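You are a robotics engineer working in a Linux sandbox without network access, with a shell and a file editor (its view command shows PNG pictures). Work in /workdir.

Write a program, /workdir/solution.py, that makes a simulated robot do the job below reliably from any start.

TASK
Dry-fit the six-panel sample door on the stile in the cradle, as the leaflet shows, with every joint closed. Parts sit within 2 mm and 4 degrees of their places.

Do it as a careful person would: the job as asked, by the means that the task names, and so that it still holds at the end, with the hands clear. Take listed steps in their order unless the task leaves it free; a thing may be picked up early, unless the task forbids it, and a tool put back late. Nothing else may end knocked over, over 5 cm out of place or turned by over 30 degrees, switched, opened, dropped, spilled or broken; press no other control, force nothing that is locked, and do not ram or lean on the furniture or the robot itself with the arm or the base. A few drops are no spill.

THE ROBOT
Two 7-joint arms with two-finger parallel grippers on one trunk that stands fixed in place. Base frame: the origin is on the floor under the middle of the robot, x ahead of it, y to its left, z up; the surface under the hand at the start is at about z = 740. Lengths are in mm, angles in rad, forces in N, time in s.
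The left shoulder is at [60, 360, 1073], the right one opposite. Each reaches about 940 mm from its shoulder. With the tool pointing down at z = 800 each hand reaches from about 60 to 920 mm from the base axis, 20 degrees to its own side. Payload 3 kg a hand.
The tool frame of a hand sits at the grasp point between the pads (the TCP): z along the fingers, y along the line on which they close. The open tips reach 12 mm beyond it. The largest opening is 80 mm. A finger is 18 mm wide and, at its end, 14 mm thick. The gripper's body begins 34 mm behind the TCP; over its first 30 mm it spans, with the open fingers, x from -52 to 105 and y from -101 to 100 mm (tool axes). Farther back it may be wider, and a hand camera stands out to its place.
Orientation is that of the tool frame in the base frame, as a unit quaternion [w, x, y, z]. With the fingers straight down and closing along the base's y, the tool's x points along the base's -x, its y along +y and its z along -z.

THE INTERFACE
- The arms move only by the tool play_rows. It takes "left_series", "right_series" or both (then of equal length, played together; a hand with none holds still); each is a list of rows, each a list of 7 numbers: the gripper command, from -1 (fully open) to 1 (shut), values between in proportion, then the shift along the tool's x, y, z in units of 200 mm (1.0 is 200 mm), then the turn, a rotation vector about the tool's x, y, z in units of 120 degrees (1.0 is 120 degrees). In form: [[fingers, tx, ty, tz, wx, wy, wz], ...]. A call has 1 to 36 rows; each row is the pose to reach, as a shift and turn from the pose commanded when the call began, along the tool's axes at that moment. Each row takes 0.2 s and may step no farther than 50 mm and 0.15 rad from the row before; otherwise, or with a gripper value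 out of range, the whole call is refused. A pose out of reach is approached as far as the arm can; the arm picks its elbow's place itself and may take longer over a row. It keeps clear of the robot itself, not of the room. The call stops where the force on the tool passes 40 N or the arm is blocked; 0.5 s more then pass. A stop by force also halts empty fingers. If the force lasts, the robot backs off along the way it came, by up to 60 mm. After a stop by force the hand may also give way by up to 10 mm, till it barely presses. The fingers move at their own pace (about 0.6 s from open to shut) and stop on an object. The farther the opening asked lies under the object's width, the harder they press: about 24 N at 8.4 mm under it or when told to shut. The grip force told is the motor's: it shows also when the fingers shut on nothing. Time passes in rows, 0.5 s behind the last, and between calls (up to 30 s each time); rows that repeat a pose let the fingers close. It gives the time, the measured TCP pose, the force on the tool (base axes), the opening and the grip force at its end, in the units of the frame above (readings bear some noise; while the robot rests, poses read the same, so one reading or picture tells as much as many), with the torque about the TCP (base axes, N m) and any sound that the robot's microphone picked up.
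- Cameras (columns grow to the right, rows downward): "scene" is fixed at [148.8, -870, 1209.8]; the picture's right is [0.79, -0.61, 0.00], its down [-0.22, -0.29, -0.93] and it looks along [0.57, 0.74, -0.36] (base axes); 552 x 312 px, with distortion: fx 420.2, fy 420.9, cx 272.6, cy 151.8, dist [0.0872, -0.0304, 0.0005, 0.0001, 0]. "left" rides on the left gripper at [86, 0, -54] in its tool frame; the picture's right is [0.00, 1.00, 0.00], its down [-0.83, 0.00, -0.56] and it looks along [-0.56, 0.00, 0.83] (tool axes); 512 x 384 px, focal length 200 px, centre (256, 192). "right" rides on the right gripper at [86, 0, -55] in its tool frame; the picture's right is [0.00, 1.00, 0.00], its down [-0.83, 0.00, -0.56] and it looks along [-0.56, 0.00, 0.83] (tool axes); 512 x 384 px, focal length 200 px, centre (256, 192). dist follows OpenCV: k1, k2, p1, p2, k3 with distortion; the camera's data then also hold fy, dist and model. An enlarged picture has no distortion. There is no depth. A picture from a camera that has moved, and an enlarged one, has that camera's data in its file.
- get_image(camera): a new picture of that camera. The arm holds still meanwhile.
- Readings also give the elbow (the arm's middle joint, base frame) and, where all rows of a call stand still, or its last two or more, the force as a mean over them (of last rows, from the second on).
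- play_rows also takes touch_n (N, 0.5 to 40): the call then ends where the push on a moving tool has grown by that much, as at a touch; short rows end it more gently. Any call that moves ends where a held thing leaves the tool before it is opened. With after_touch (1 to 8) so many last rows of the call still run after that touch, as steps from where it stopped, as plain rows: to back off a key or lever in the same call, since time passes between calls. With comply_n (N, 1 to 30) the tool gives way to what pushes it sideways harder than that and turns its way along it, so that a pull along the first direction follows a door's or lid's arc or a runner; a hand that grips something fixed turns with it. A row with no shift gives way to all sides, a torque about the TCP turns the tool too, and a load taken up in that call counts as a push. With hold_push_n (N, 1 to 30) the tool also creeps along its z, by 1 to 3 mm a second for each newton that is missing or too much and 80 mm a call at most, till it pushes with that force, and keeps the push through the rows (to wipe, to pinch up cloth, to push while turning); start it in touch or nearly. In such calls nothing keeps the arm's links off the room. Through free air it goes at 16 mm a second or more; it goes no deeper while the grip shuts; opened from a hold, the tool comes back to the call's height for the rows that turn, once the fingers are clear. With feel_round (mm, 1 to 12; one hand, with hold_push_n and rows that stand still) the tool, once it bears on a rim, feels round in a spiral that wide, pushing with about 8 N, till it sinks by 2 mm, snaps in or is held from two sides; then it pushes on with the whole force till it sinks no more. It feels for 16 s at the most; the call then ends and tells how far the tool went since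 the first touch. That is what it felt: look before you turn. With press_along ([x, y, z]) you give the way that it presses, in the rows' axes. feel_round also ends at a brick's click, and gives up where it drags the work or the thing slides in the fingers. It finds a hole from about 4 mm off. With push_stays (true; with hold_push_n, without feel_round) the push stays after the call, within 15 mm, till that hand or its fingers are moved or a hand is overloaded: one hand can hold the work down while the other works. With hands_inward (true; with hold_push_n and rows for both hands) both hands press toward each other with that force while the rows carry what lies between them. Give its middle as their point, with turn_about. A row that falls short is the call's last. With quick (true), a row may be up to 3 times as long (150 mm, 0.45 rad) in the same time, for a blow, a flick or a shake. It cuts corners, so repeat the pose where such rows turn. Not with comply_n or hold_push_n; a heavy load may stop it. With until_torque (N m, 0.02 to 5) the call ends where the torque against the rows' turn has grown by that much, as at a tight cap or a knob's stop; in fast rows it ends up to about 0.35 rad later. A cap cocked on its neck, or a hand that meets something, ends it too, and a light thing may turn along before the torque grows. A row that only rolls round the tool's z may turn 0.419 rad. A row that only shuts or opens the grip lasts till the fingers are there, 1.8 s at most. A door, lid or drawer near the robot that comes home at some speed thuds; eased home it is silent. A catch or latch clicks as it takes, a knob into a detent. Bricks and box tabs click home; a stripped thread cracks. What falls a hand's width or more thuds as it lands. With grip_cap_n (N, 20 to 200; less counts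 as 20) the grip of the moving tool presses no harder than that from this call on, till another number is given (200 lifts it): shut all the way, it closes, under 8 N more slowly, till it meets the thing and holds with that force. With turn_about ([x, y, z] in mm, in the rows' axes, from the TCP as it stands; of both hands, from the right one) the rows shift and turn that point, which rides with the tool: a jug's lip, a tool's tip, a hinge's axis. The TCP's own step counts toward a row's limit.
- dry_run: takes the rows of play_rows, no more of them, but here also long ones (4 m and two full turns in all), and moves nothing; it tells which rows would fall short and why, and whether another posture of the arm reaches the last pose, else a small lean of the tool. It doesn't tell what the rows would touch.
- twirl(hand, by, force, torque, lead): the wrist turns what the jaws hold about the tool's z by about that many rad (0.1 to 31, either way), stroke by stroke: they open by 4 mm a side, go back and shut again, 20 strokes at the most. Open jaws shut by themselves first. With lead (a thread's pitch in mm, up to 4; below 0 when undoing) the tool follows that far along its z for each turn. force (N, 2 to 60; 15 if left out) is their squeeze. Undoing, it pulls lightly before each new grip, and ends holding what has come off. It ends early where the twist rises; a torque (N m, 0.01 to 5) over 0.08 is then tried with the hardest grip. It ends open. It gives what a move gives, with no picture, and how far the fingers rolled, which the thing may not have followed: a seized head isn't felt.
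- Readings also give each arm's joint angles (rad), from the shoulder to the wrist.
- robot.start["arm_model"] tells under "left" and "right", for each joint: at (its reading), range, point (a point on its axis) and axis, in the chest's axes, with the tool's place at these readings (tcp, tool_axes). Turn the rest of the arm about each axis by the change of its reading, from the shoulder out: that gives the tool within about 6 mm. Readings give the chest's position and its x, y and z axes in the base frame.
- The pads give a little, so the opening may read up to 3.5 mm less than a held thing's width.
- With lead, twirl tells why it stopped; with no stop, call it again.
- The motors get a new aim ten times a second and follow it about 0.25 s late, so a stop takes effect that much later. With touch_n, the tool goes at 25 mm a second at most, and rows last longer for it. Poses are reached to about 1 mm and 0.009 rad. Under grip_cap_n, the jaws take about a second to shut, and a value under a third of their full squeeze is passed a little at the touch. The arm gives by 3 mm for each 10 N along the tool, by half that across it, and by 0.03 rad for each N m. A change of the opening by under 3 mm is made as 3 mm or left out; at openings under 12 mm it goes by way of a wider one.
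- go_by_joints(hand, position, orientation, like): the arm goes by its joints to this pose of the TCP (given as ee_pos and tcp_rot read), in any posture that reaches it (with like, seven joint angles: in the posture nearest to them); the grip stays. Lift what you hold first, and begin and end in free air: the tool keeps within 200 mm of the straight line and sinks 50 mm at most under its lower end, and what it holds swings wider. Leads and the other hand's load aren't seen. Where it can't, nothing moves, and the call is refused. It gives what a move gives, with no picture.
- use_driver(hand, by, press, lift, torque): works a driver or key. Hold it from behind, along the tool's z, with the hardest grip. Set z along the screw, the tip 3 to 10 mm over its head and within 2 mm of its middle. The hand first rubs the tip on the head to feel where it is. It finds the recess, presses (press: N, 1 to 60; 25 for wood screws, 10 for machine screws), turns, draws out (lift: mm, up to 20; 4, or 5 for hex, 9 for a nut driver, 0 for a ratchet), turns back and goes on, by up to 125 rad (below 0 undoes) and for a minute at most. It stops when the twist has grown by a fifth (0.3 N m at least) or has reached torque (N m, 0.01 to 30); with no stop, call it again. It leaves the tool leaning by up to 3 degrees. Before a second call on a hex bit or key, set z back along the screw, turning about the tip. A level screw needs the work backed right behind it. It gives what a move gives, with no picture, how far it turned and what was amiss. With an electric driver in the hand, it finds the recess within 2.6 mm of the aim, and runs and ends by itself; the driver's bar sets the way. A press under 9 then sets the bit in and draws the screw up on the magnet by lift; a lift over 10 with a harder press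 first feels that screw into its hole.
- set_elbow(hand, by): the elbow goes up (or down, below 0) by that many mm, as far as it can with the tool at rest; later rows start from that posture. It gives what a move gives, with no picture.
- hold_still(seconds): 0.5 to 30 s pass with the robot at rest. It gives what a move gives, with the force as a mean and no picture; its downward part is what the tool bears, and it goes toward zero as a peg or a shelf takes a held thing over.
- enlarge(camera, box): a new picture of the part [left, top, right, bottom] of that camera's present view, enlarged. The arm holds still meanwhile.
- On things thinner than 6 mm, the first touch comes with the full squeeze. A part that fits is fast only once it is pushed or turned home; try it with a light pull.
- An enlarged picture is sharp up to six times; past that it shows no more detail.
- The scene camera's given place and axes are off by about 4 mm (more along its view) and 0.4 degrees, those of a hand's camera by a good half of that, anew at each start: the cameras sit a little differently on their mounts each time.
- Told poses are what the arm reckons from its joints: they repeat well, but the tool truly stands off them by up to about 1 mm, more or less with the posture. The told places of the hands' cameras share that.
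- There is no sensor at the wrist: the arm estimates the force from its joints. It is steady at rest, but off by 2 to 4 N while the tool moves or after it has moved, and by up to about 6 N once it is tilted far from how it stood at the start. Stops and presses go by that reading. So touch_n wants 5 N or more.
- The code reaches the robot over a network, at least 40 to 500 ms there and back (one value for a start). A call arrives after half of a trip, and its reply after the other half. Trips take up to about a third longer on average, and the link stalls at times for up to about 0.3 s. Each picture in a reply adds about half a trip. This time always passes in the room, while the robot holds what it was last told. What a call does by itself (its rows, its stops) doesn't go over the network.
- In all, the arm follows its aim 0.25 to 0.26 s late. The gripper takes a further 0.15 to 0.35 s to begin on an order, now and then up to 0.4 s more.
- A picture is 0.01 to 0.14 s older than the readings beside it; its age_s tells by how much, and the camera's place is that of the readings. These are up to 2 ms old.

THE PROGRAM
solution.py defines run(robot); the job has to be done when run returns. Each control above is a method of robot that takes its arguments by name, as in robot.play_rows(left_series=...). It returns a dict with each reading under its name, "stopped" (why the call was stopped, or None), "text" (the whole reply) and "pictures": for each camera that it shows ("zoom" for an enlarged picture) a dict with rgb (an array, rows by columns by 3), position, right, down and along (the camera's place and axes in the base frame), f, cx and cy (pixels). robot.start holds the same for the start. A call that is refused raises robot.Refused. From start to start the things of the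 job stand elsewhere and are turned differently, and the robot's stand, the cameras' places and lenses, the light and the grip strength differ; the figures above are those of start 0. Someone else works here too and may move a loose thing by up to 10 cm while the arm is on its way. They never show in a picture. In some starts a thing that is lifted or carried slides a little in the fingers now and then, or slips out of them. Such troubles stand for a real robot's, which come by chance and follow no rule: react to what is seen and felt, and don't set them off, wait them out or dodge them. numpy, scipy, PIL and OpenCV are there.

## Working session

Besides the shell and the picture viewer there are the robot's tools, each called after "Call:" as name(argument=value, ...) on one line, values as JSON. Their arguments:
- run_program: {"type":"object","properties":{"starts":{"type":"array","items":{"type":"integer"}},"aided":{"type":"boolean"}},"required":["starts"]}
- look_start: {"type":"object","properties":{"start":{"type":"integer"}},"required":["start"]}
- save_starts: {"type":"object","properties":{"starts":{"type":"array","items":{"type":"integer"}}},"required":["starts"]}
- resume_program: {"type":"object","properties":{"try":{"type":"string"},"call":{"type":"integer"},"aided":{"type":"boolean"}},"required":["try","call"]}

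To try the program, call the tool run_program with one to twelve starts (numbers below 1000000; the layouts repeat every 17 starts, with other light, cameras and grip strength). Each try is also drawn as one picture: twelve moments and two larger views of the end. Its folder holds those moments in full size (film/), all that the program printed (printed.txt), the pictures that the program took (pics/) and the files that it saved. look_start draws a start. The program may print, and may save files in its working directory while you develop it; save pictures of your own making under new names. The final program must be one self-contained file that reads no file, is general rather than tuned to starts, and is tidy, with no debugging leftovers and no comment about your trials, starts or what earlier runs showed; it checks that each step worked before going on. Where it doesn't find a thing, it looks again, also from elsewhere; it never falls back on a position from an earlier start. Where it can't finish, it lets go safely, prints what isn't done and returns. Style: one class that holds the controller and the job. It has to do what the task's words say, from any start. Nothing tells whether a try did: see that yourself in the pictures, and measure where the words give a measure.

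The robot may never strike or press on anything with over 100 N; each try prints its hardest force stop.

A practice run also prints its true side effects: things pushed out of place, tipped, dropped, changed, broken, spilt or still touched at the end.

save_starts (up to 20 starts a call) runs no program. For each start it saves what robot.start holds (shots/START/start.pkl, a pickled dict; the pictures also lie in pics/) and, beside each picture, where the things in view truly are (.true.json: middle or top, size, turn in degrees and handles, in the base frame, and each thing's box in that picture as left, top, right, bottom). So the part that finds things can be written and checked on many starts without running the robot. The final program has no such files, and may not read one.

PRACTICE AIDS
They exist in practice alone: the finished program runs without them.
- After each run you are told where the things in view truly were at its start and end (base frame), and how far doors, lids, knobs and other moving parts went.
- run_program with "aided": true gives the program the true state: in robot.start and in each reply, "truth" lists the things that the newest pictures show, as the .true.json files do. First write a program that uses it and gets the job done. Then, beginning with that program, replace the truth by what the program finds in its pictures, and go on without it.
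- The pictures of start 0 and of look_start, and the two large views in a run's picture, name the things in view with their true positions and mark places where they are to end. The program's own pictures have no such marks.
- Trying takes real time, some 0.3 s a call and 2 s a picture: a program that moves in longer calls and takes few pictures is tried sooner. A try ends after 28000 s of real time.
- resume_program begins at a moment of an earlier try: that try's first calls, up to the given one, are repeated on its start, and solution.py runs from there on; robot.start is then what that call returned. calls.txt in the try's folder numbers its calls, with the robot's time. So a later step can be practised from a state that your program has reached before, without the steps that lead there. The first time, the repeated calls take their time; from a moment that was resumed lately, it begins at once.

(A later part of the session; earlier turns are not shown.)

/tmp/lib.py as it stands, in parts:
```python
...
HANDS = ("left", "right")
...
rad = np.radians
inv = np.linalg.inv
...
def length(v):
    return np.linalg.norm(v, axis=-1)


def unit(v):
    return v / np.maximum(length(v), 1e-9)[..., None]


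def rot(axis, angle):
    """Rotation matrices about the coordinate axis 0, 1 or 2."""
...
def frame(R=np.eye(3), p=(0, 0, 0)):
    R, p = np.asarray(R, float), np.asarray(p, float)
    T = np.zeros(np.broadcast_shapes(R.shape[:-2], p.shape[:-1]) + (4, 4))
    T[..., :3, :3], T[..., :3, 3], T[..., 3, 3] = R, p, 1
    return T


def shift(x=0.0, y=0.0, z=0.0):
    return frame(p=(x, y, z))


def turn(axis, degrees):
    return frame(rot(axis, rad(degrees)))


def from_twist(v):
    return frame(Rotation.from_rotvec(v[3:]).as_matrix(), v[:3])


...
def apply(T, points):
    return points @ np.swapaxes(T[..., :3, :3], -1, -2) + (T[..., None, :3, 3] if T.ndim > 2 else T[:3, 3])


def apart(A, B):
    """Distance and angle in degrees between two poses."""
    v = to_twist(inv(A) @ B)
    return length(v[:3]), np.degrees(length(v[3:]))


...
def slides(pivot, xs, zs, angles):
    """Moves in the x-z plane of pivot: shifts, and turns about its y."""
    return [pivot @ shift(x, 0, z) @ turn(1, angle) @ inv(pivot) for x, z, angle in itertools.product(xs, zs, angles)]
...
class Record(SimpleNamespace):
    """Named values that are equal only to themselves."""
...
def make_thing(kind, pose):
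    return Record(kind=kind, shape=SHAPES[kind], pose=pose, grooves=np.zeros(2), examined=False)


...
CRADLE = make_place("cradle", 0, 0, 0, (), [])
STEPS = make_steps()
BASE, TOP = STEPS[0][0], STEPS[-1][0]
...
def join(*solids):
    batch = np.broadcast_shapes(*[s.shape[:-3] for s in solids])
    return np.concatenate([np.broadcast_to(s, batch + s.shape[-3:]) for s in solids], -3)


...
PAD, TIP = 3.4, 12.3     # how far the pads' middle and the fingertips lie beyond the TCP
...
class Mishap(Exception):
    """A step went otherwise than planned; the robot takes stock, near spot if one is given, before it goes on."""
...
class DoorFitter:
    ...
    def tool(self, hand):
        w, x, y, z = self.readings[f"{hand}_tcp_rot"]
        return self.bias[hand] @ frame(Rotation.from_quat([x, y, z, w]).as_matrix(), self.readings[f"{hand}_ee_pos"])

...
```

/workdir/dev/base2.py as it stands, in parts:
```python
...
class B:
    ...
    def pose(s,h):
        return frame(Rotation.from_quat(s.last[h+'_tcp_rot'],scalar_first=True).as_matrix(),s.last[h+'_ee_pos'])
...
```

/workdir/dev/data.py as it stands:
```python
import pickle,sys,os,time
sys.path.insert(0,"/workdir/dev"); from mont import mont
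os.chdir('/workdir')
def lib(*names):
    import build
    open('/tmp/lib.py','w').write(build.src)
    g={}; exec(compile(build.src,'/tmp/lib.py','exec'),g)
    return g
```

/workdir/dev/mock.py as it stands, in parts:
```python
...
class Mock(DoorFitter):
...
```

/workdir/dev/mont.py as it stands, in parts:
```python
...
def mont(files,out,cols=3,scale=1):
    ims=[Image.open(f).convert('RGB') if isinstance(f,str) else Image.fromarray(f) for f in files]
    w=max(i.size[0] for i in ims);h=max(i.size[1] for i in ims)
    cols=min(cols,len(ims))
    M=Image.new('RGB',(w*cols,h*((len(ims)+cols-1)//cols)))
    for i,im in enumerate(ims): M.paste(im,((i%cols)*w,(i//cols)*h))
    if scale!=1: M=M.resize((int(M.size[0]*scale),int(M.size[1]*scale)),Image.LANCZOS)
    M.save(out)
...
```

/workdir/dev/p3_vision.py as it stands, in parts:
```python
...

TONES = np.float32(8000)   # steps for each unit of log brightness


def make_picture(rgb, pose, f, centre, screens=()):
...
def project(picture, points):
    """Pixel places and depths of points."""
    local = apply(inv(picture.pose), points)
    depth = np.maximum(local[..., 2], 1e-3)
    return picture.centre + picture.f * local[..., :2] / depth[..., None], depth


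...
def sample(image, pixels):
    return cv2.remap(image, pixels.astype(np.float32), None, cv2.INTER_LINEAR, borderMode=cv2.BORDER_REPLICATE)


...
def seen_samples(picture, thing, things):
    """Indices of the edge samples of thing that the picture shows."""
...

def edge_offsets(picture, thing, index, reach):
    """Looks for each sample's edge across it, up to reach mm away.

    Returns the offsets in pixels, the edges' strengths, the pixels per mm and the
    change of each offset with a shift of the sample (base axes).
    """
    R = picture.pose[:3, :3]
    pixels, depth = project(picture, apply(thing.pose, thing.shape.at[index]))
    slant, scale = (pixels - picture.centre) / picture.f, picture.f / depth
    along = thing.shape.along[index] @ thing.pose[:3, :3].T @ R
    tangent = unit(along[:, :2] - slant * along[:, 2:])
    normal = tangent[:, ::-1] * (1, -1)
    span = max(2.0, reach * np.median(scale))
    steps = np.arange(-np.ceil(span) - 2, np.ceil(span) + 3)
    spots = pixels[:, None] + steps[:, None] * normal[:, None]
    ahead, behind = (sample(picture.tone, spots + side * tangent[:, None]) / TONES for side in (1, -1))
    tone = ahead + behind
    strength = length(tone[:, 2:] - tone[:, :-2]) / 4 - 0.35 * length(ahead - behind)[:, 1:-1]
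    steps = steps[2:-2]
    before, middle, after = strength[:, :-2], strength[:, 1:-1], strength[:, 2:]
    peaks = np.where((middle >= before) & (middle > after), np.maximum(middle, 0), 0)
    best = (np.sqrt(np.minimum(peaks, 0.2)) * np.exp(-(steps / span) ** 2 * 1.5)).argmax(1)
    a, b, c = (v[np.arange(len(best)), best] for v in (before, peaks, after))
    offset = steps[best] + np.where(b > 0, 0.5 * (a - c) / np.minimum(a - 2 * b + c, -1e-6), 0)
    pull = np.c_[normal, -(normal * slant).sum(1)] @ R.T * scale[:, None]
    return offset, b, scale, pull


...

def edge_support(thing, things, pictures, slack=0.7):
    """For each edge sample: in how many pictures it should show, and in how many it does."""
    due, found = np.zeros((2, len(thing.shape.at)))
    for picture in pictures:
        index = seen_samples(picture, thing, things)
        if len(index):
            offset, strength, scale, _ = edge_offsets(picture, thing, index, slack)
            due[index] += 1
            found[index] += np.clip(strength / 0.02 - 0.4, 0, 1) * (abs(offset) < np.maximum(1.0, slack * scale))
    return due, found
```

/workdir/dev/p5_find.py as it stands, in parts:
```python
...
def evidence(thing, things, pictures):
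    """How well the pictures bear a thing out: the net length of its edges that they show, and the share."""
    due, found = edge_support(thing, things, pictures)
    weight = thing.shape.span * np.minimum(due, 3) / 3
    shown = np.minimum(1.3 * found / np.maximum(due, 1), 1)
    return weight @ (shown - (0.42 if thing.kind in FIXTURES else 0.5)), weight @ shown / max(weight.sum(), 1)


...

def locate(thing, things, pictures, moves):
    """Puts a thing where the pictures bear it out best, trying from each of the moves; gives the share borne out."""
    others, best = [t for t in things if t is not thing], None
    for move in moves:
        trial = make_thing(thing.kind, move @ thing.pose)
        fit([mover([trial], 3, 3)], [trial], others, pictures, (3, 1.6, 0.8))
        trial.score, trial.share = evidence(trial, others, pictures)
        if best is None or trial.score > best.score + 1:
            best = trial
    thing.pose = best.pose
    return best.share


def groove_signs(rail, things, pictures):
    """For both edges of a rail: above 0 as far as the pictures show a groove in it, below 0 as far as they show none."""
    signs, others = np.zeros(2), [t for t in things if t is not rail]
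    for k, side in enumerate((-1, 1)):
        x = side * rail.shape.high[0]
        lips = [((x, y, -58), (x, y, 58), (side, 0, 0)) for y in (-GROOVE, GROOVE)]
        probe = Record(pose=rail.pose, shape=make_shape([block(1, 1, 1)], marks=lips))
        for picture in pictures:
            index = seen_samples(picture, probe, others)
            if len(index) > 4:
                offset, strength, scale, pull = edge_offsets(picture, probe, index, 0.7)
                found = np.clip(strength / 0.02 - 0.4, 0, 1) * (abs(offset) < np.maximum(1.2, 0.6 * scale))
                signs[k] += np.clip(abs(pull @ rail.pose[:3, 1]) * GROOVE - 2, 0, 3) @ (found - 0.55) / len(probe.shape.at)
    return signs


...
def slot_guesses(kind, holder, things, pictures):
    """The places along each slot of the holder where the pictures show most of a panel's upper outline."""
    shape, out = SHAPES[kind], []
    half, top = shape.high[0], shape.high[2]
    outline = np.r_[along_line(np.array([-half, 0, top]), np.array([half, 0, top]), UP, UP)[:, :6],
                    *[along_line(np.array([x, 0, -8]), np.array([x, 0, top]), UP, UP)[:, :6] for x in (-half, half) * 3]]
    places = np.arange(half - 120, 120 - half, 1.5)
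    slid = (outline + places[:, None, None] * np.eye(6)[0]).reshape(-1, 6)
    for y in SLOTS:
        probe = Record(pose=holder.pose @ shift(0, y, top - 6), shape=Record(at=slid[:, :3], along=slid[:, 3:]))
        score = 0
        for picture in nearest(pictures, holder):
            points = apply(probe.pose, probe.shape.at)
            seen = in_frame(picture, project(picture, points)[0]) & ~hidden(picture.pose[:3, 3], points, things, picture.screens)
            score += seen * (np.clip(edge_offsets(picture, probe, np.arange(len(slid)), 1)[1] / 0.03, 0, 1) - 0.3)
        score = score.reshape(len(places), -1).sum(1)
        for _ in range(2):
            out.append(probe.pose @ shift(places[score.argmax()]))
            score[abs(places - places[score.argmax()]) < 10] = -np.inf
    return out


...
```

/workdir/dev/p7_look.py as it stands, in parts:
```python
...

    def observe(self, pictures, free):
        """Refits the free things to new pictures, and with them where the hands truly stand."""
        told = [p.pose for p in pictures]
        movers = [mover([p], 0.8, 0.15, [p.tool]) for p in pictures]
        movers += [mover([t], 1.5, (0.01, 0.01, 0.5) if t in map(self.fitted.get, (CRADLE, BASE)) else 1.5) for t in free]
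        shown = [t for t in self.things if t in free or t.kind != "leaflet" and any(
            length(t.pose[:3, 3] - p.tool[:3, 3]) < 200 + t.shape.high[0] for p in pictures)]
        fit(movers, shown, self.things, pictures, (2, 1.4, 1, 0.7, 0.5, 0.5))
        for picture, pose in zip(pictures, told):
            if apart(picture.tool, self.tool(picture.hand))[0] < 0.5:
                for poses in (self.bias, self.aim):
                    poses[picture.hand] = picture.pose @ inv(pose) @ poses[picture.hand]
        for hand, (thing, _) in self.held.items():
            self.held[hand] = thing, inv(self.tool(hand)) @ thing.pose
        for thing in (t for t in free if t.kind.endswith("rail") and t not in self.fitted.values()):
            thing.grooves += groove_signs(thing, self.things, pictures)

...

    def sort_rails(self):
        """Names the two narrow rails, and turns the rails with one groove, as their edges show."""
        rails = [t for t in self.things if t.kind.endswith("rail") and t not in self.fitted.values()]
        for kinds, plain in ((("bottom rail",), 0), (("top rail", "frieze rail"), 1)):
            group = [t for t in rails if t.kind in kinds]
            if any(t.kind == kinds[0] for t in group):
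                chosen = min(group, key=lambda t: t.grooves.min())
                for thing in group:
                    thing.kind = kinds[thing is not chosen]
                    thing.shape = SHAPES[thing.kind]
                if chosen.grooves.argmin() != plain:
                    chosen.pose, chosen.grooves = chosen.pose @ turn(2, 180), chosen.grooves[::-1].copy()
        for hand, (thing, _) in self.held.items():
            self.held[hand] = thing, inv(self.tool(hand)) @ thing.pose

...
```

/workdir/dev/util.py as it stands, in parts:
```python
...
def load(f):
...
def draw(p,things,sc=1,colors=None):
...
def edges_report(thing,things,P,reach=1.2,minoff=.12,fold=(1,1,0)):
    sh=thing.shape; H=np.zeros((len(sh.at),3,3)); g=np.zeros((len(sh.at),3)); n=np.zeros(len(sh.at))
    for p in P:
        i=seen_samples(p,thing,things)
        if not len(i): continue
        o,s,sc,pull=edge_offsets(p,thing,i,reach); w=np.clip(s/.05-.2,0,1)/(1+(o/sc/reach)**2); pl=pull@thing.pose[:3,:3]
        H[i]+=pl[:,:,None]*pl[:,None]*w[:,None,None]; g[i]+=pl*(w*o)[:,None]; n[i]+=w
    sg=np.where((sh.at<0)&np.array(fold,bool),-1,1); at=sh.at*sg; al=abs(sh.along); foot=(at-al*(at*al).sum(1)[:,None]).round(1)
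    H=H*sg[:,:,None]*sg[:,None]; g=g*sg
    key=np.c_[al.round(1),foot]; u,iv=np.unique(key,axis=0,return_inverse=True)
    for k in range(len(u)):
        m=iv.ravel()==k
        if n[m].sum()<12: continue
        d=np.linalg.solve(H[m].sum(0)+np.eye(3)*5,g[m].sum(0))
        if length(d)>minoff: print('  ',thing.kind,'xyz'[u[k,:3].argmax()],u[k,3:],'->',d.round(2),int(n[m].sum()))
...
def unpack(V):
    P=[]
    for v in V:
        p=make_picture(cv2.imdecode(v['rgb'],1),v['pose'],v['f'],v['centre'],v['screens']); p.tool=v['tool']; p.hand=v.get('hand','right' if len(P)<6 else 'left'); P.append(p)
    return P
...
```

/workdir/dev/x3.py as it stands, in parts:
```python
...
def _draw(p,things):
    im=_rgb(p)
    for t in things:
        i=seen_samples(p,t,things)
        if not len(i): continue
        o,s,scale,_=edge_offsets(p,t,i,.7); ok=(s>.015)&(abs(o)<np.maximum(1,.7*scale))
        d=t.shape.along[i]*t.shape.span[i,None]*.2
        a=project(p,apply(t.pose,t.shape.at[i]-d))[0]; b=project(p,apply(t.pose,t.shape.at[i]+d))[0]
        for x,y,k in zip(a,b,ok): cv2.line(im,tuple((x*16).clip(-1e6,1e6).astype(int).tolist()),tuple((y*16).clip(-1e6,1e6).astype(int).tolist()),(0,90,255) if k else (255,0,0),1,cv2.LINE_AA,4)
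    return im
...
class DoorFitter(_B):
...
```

View /workdir/pics/m.png

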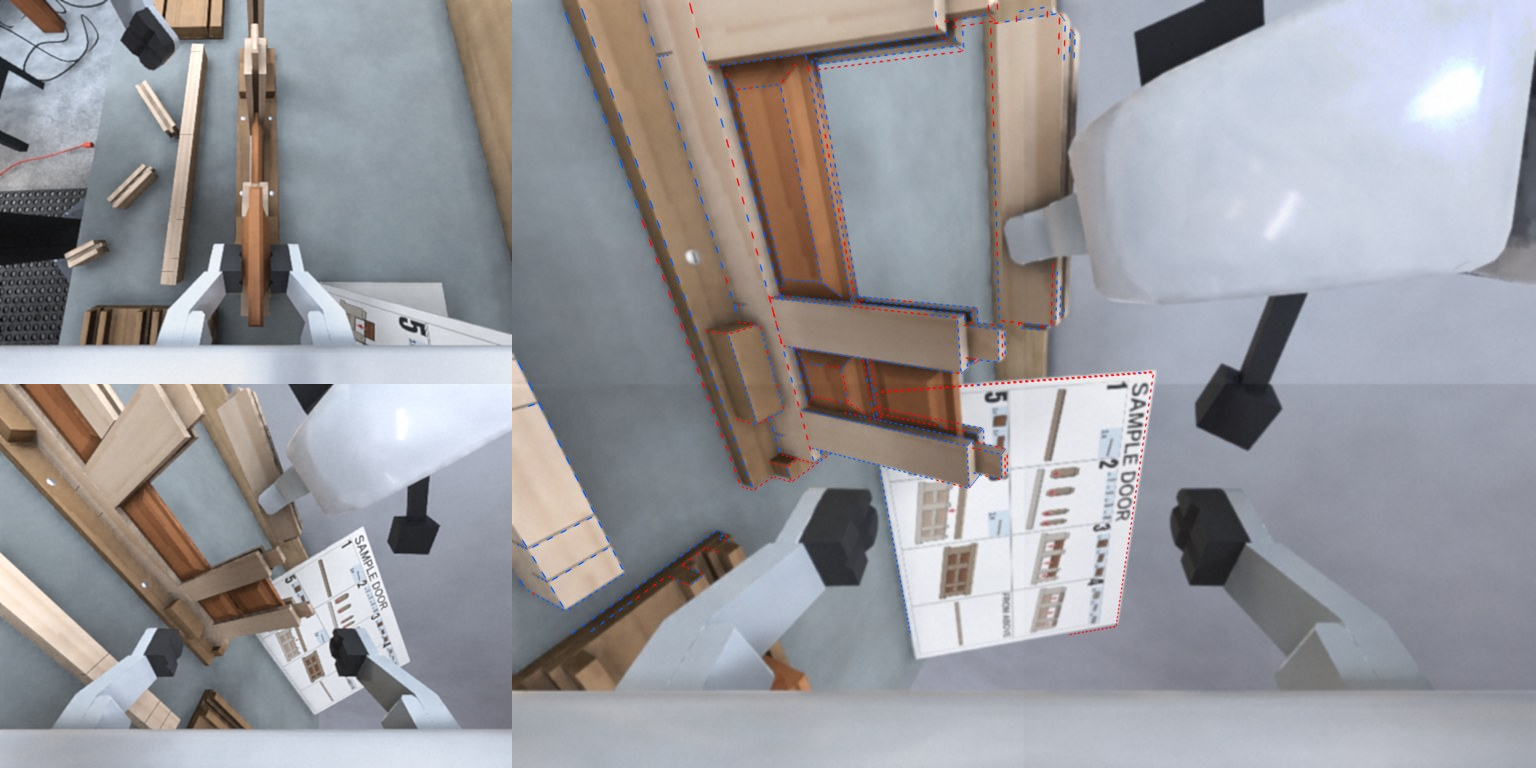

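```bash
cd /workdir/dev; python3 - <<'E'
s=open('p3_vision.py').read()
a=s.index('def edge_offsets'); b=s.index('def edge_support')
new='''def edge_profiles(picture, thing, index, span):
    """Looks across each sample, up to span pixels away, for edges.

    Returns the strength of the edge at each pixel (0 where there is none) and its place, the pixels
    per mm and how far a shift of the sample (base axes) carries it across.
    """
    R = picture.pose[:3, :3]
    pixels, depth = project(picture, apply(thing.pose, thing.shape.at[index]))
    slant, scale = (pixels - picture.centre) / picture.f, picture.f / depth
    along = thing.shape.along[index] @ thing.pose[:3, :3].T @ R
    tangent = unit(along[:, :2] - slant * along[:, 2:])
    normal = tangent[:, ::-1] * (1, -1)
    steps = np.arange(-np.ceil(span) - 2, np.ceil(span) + 3)
    spots = pixels[:, None] + steps[:, None] * normal[:, None]
    ahead, behind = (sample(picture.tone, spots + side * tangent[:, None]) / TONES for side in (1, -1))
    tone = ahead + behind
    strength = length(tone[:, 2:] - tone[:, :-2]) / 4 - 0.35 * length(ahead - behind)[:, 1:-1]
    before, middle, after = strength[:, :-2], strength[:, 1:-1], strength[:, 2:]
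    peaks = np.where((middle >= before) & (middle > after), np.maximum(middle, 0), 0)
    places = steps[2:-2] + np.where(peaks > 0, 0.5 * (before - after) / np.minimum(before - 2 * middle + after, -1e-6), 0)
    return peaks, places, scale, np.c_[normal, -(normal * slant).sum(1)] @ R.T * scale[:, None]


def edge_offsets(picture, thing, index, reach):
    """Like edge_profiles, but only for each sample's likeliest edge within about reach mm."""
    span = max(2.0, reach * picture.f / np.median(project(picture, apply(thing.pose, thing.shape.at[index]))[1]))
    peaks, places, scale, pull = edge_profiles(picture, thing, index, span)
    best = np.arange(len(index)), (np.sqrt(np.minimum(peaks, 0.2)) * np.exp(-(places / span) ** 2 * 1.5)).argmax(1)
    return peaks[best], places[best], scale, pull


def mover(members, mm, degrees, pivots=None):
    """Things or pictures that a fit moves as one, by about mm and degrees along and about the pivots' axes."""
    spread = np.r_[np.broadcast_to(mm, 3), np.broadcast_to(rad(degrees), 3)]
    return Record(pivots=dict(zip(members, pivots or [members[0].pose] * len(members))), spread=spread)


def displace(m, twist):
    for member, pivot in m.pivots.items():
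        member.pose = pivot @ from_twist(twist) @ inv(pivot) @ member.pose


def leverage(m, picture, thing, index, pull):
    """How far a twist of the mover carries the samples across their edges in a picture."""
    sign, T = (1, m.pivots[thing]) if thing in m.pivots else (-1, m.pivots[picture])
    arms = apply(thing.pose, thing.shape.at[index]) - T[:3, 3]
    return sign * np.hstack([pull @ T[:3, :3], np.cross(arms, pull) @ T[:3, :3]])


def rough_fit(m, shown, things, pictures, span=24):
    """Tries many twists of a mover and makes the one that lays the most samples on edges."""
    found, levers = [], []
    for thing, picture in itertools.product(shown, pictures):
        if (thing in m.pivots) != (picture in m.pivots) and len(index := seen_samples(picture, thing, things)):
            peaks, _, scale, pull = edge_profiles(picture, thing, index, span)
            found.append(np.clip(peaks / 0.04 - 0.25, 0, 1) * np.minimum(3 / scale, 1)[:, None])
            levers.append(leverage(m, picture, thing, index, pull) * m.spread)
    if not found:
        return
    stride = sum(map(len, found)) // 400 + 1
    found, levers = (np.concatenate(rows)[::stride].astype(np.float32) for rows in (found, levers))
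    best, random = np.zeros((1, 6)), np.random.default_rng(0)
    for size, blur in ((1, 1.6), (0.35, 1.1), (0.12, 0.8)):
        table = np.minimum(cv2.GaussianBlur(found, (0, 1), blur) * 2.5 * blur, 1)
        table[:, [0, -1]] = 0
        tries = np.r_[best, np.resize(best, (1000, 6)) + random.normal(0, size, (1000, 6)), np.zeros((1, 6))]
        columns = np.clip(tries @ levers.T + span + 0.5, 0, 2 * span).astype(int)
        score = table[np.arange(len(table)), columns].sum(1) - 1.5 * (tries ** 2).sum(1)
        best = tries[np.argsort(-score)[:25]]
    displace(m, best[0] * m.spread)


def fit(movers, shown, things, pictures, reaches=(1.2, 0.8, 0.6)):
    """Shifts the movers till the edges of the shown things match the pictures; all things may hide them."""
    prior = np.concatenate([m.spread for m in movers]) ** -2.0
    moved = np.zeros(len(prior))
    for k, reach in enumerate(reaches):
        if k % 3 == 0:
            seen = [(t, p, used, index) for t in shown for p in pictures
                    if (used := [n for n, m in enumerate(movers) if (t in m.pivots) != (p in m.pivots)])
                    and len(index := seen_samples(p, t, things)) > 2]
        H, g = np.diag(prior), -prior * moved
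        for thing, picture, used, index in seen:
            strength, offset, scale, pull = edge_offsets(picture, thing, index, reach)
            spread = np.hypot(0.5, 0.25 * reach * scale)
            weight = 0.3 * np.clip(strength / 0.05 - 0.2, 0, 1) / (1 + (offset / spread) ** 2) ** 2 / spread ** 2
            J = np.hstack([leverage(movers[n], picture, thing, index, pull) for n in used])
            columns = np.add.outer(6 * np.array(used), np.arange(6)).ravel()
            H[np.ix_(columns, columns)] += J.T @ (J * weight[:, None])
            g[columns] += J.T @ (weight * offset)
        step = np.linalg.solve(H, g)
        moved += step
        for m, twist in zip(movers, step.reshape(-1, 6)):
            displace(m, twist)


'''
s=s[:a]+new+s[b:]
s=s.replace("offset, strength, scale, _ = edge_offsets","strength, offset, scale, _ = edge_offsets")
open('p3_vision.py','w').write(s)
s=open('p5_find.py').read()
s=s.replace("offset, strength, scale, pull = edge_offsets","strength, offset, scale, pull = edge_offsets").replace("np.arange(len(slid)), 1)[1]","np.arange(len(slid)), 1)[0]")
open('p5_find.py','w').write(s)
import re
for f in ('util.py','x3.py'):
    s=open(f).read(); s=s.replace("o,s,scale,_=edge_offsets","s,o,scale,_=edge_offsets").replace("o,s,sc,pull=edge_offsets","s,o,sc,pull=edge_offsets"); open(f,'w').write(s)
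E
grep -n "fit(" p*.py | grep -v "^p3"; cat t8.py
```

```text
p5_find.py:24:        fit([mover(views, 2, 0.2, [np.eye(4)] * len(views))], fingers, [], views, (0.8, 0.6, 0.5, 0.4, 0.4))
p5_find.py:159:        fit([mover([trial], 3, 3)], [trial], others, pictures, (3, 1.6, 0.8))
p5_find.py:231:    fit(movers, things, things, pictures, reaches)
p5_find.py:295:            fit([mover([thing], 3, 2)], [thing], things, views, (4, 3, 2, 1) if thing.shape.high[0] > 80 else (2.5, 1.5, 0.8))
p7_look.py:122:        fit(movers, shown, self.things, pictures, (2, 1.4, 1, 0.7, 0.5, 0.5))
from util import *
def report(th,T,verbose=True):
    bad=[]
    for x in th:
        c=[t for t in T if kindof(t['name']).replace('top','frieze')==x.kind.replace('top','frieze')]
        t=min(c,key=lambda t:length(x.pose[:3,3]-t['centre'])) if c else None
        e=length(x.pose[:3,3]-t['centre']) if t else -1
        if verbose or (e>2.8 and x.kind!='leaflet') or x.share<.66: print(' ',x.kind.ljust(14),pp(x.pose),f'{x.score:6.0f} {x.share:.2f} err {e:.1f}',t and (t['yaw'],t['tilt']))
    print('  missing',[k for k,n in STOCK.items() if sum(x.kind==k for x in th)<n])
if __name__=='__main__':
  for L in map(int,sys.argv[1].split(',')):
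    P=loadS(L); t=time.time(); th=find_things(P,[],[],740); print(L,time.time()-t); [setattr(x,'share',evidence(x,th,nearest(P,x))[1]) for x in th]; report(th,truthof(L),len(sys.argv)>2)
    pickle.dump([(x.kind,x.pose) for x in th],open(f'data/W{L}.pkl','wb'))
```

```bash
cd /workdir/dev; python3 - <<'E'
s=open('p5_find.py').read()
a=s.index('def locate'); b=s.index('def groove_signs')
s=s[:a]+'''def slider(thing, pivot):
    """The mover of a thing that slides and turns in the x-z plane of pivot, and hardly leaves it."""
    return mover([thing], (2, 0.5, 2), (0.6, 2, 0.6), [pivot])


def lying(thing):
    """The pivot of a thing that slides on the table."""
    return frame(rot(0, np.pi / 2), thing.pose[:3, 3])


def locate(thing, things, pictures, pivot, moves=()):
    """Fits a thing where it is or, if that is borne out clearly better, after one of the moves; gives the share borne out."""
    others, trials = [t for t in things if t is not thing], []
    for move in (np.eye(4), *moves):
        trial = make_thing(thing.kind, move @ thing.pose)
        rough_fit(slider(trial, move @ pivot), [trial], others, pictures)
        fit([slider(trial, move @ pivot)], [trial], others, pictures)
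        score, share = evidence(trial, others, pictures)
        trials.append((score - bool(trials) * (5 + 0.15 * abs(score)), share, trial.pose))
        if trials[0][1] > 0.85:
            break
    _, share, thing.pose = max(trials, key=lambda t: t[0])
    return share


'''+s[b:]
open('p5_find.py','w').write(s)
s=open('p7_look.py').read()
a=s.index('    def observe'); b=s.index('    def sort_rails')
s=s[:a]+'''    def observe(self, thing, pictures, pivot, moves, landmarks):
        """Finds a part in new pictures, and by the landmarks where the hands truly stand; gives the share borne out."""
        tools, carriers = {hand: Record(pose=self.tool(hand)) for hand in HANDS}, []
        for picture in pictures:
            members = [picture]
            if apart(picture.tool, self.tool(picture.hand))[0] < 0.5:
                members += [tools[picture.hand], *self.held.get(picture.hand, ())[:1]]
            carriers.append(mover(members, 0.8, 0.15, [picture.tool] * len(members)))
        landmarks = [t for t in landmarks if t is not thing]
        for carrier in carriers:
            rough_fit(carrier, landmarks, self.things, pictures)
        before = thing.pose
        share = locate(thing, self.things, pictures, pivot, moves)
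        if share > SURE:
            door = [t for t in self.fitted.values() if t is not thing]
            movers = [slider(thing, thing.pose @ inv(before) @ pivot), mover(door, 0.3, (0.01, 0.01, 0.1))]
            fit(carriers + movers, landmarks + [thing], self.things, pictures, (1, 0.8, 0.6, 0.5, 0.5))
            if thing.kind.endswith("rail"):
                thing.grooves += groove_signs(thing, self.things, pictures)
        else:
            thing.pose = before
        for hand in HANDS:
            change = tools[hand].pose @ inv(self.tool(hand))
            self.bias[hand], self.aim[hand] = change @ self.bias[hand], change @ self.aim[hand]
        self.note_grips()
        return share

    def note_grips(self):
        self.held = {hand: (thing, inv(self.tool(hand)) @ thing.pose) for hand, (thing, _) in self.held.items()}

    def track(self, thing, pictures, pivot=None, landmarks=None):
        """Finds a part that may have slid a little in the x-z plane of pivot, or else on the table."""
        pivot = lying(thing) if pivot is None else pivot
        landmarks = landmarks or [t for t in self.things if t.kind in ("cradle", "panel holder", "rail holder")]
        for steps, angles in (((0, -8, 8), (0, -8, 8)), ((0, -10, 10, -20, 20), (0, -9, 9, -18, 18, -28, 28, -40, 40))):
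            if self.observe(thing, pictures, pivot, slides(pivot, steps, steps, angles), landmarks) > SURE:
                return
        raise Mishap(f"the {thing.kind} is not where it should be", thing.pose[:3, 3])

'''+s[b:]
s=s.replace('''        for hand, (thing, _) in self.held.items():
            self.held[hand] = thing, inv(self.tool(hand)) @ thing.pose

    def examine''','''        self.note_grips()

    def examine''')
open('p7_look.py','w').write(s)
s=open('p3_vision.py').read()
s=s.replace("TONES = np.float32(8000)   # steps for each unit of log brightness\n","TONES = np.float32(8000)   # steps for each unit of log brightness\nSURE = 0.6                 # the share of its edges that must show for a part to count as seen\n")
open('p3_vision.py','w').write(s)
E
cat > t14.py <<'E'
from mock import *
import glob
def loadpack(f):
    d=pickle.load(open(f,'rb')); P=unpack(d['V']); th=[make_thing(k,T) for k,T in d['things']]
    return d,P,th
def tru(d,t):
    c=[v for v in d['truth'] if v['name'].split()[-1]==t.kind.split()[-1]]
    return min(c,key=lambda v:length(t.pose[:3,3]-v['centre']))
if __name__=='__main__':
  rng=np.random.default_rng(0)
  for n in map(int,sys.argv[2].split(',')):
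    out=[]
    for rep in range(4):
        d,P,th=loadpack(f'runs/{sys.argv[1]}/st/o{n}.pkl'); t=th[d['free'][0]]
        m=Mock(8); m.things=th
        cr=next(x for x in th if x.kind=='cradle'); base=min((x for x in th if x.kind=='stile'),key=lambda x:length(x.pose[:3,3]-cr.pose[:3,3]))
        m.fitted={CRADLE:cr,BASE:base}
        for p in [p for s in STEPS[1:] for p in s]:
            for x in th:
                if x is not t and x.kind==p.kind and length(x.pose[:3,3]-(base.pose@p.seat)[:3,3])<5: m.fitted[p]=x; x.pose=base.pose@p.seat
        v=tru(d,t); own=P[-1]
        held=length(own.tool[:3,3]-t.pose[:3,3])<45 and v['centre'][2]>860
        if held:
            x,y,z,w=Rotation.from_matrix(own.tool[:3,:3]).as_quat(); m.readings.update({f'{own.hand}_tcp_rot':[w,x,y,z],f'{own.hand}_ee_pos':own.tool[:3,3]})
            piv=own.tool@shift(z=PAD)
        else: piv=frame(base.pose[:3,:3],t.pose[:3,3])
        if rep: t.pose=slides(piv,[rng.normal(0,3)],[rng.normal(0,3)],[rng.normal(0,3)])[0]@t.pose
        if held: m.held[own.hand]=t,inv(own.tool)@t.pose
        t0=time.time(); sh=DoorFitter.observe(m,t,P,piv,slides(piv,(0,-8,8),(0,-8,8),(0,-8,8)),list(m.fitted.values()))
        e=apply(inv(m.door),t.pose[:3,3])-apply(inv(shift(820,150,768)@turn(2,-90)),np.array(v['centre']))
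        out.append(f"{e.round(1)} {np.degrees(np.arcsin(t.pose[2,0])):4.1f} {evidence(t,th,P)[1]:.2f} {time.time()-t0:.1f}s")
        if rep==0: mont([draw(p,th) for p in P],f'pics/o{n}.png',2)
    print(n,t.kind,len(P),v['tilt'],' | '.join(out))
E
export OMP_NUM_THREADS=1; python3 t14.py 017_start8 18,30,42,44,46,54,56,64,70,79,87,91,94,100,105,107,109,112,114,120,132
```

```text
18 frieze rail 1 180 [-0.6  0.7  0.5]  0.0 0.97 0.0s | [-0.6  0.8  0.5]  0.1 0.96 0.0s | [-0.6  0.7  0.5]  0.0 0.97 0.0s | [-0.7  0.3 12.4]  0.6 0.76 0.3s
30 lock rail 1 0 [ 0.4  0.5 -0.2] -0.3 0.98 0.0s | [ 0.4  0.5 -0.2] -0.3 0.98 0.0s | [0.5 0.5 1.7] -0.3 0.73 0.3s | [ 0.4  0.5 -0.2] -0.3 0.98 0.0s
42 medium panel 2 0 [-0.8  0.6  0.5] -0.0 0.88 0.2s | [-0.8  0.6  0.5] -0.0 0.88 0.1s | [-0.8  0.7  0.4] -0.0 0.88 0.1s | [-0.8  0.6  0.5] -0.0 0.88 0.2s
44 medium panel 2 0 [-0.4  0.   0.1] -0.0 0.88 0.1s | [-0.4  0.  -0.1]  0.0 0.88 0.1s | [-0.4  0.1  0.1] -0.1 0.88 0.1s | [-0.4  0.   0. ]  0.0 0.88 0.1s
46 medium panel 1 0 [-0.2 -0.  -0.3]  0.1 0.81 0.3s | [-0.2  0.5 -0.5]  0.2 0.80 0.4s | [-0.4  0.5 -0.5]  0.2 0.81 0.4s | [ 4.7  0.2 -0.4]  0.1 0.75 0.4s
54 long panel 2 9 [-0.8  0.5  0.6]  8.8 0.92 0.2s | [-0.8  0.4  0.6]  8.8 0.93 0.7s | [-0.8  0.3  0.6]  8.8 0.94 0.7s | [-0.8  0.4  0.6]  8.8 0.94 0.2s
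56 long panel 2 0 [-0.3 -0.2  0.1]  0.1 0.86 0.2s | [-0.2 -0.2  0.1]  0.1 0.85 0.7s | [-0.2 -0.3  0.2]  0.1 0.87 0.2s | [-0.2 -0.3  0.2]  0.1 0.87 0.2s
64 short panel 2 5 [-0.1 -0.2  0. ] -5.1 0.85 0.2s | [-0.1 -0.2  0. ] -5.1 0.86 0.1s | [-0.1 -0.2  0. ] -5.1 0.85 0.1s | [-0.1 -0.2  0.1] -5.0 0.86 0.6s
70 short panel 2 1 [-0.4  0.2  0.1] -0.6 0.84 0.6s | [-0.5  0.2  0.1] -0.7 0.84 0.6s | [-0.4  0.2  0.1] -0.6 0.84 0.2s | [-0.5  0.1  0.1] -0.6 0.87 0.6s
79 short panel 2 175 [-0.7 -0.2 -0.3] -5.2 0.84 0.6s | [-0.7 -0.2 -0.3] -5.2 0.84 0.6s | [-0.7 -0.2 -0.3] -5.2 0.84 0.5s | [-0.7 -0.2 -0.3] -5.2 0.84 0.5s
87 short panel 1 0 [-0.3  0.8 -1.2] -0.1 0.84 0.3s | [-0.3  0.8 -1.2] -0.1 0.82 0.3s | [-0.3  0.9 -1.3] -0.1 0.84 0.3s | [-0.3  0.9 -1.3] -0.1 0.84 0.3s
91 medium muntin 2 1 [-0.5  0.4  0.7] -0.5 0.95 0.2s | [-0.5  0.4  0.6] -0.7 0.95 0.2s | [-0.5  0.4  0.6] -0.8 0.95 0.2s | [-0.5  0.4  0.6] -0.7 0.95 0.2s
94 medium muntin 2 0 [-0.7 -0.2 -0.5]  0.7 0.81 0.6s | [-0.7 -0.2 -0.4]  0.5 0.81 0.6s | [-0.8 -0.2 -0.4]  0.5 0.83 0.6s | [-0.8 -0.1  0. ] -1.0 0.84 0.6s
100 medium muntin 1 0 [-1.3  0.3  0. ]  0.4 0.89 0.1s | [-0.2 -1.   0.5] -0.0 0.93 0.1s | [-0.2 -1.   0.5]  0.2 0.93 0.1s | [-1.7 -1.2  0.5]  0.1 0.94 0.1s
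105 long muntin 2 1 [-0.8  0.4 -0.2]  0.0 0.90 0.2s | [-0.8  0.4 -0.1]  0.1 0.90 0.6s | [-1.   0.3 -0.4]  0.1 0.86 0.6s | [-1.2  0.4 -2.9]  0.6 0.81 0.6s
107 long muntin 2 0 [-0.5 -0.  -0.4]  0.3 0.93 0.2s | [-0.5 -0.1 -0.4]  0.3 0.93 0.6s | [-0.4 -0.  -0.5]  0.3 0.93 0.6s | [-0.5  0.1 -0.3]  0.2 0.94 0.2s
109 long muntin 2 1 [-1.6  0.5 -2.1] -0.7 0.81 0.6s | [-0.5  0.5 -1.9]  1.3 0.86 0.5s | [-3.2  0.3 -1.9]  1.3 0.80 0.6s | [-0.5  0.5 -2.1] -0.9 0.80 0.6s
112 long muntin 2 0 [-0.5  0.2 -1.1]  0.3 0.94 0.6s | [-0.5  0.2 -0.8]  0.0 0.91 0.2s | [-0.4  0.3 -1.1]  0.3 0.94 0.2s | [-0.5 -0.  -1. ]  0.2 0.92 0.6s
114 long muntin 2 6 [-0.1  0.8 -0.5] -5.5 0.92 0.6s | [-0.1  0.7 -0.5] -5.6 0.93 0.6s | [-0.1  0.8 -0.5] -5.5 0.92 0.6s | [-0.4  0.6 -2.3] -5.4 0.76 0.6s
120 long muntin 1 0 [-0.5  0.9 -0.3]  0.0 0.96 0.1s | [-0.6  1.  -0.4]  0.0 0.96 0.1s | [ 1.1  1.2 -0.3]  0.1 0.90 0.1s | [ 2.3  1.6 -0.7] -0.1 0.88 0.1s
132 short muntin 2 1 [-0.5 -0.5 -0.1]  0.6 0.87 0.1s | [-0.5 -0.5 -0.2]  0.6 0.87 0.1s | [-0.5 -0.4 -0.2]  0.8 0.88 0.1s | [-0.5 -0.4 -0.2]  0.8 0.88 0.1s
```

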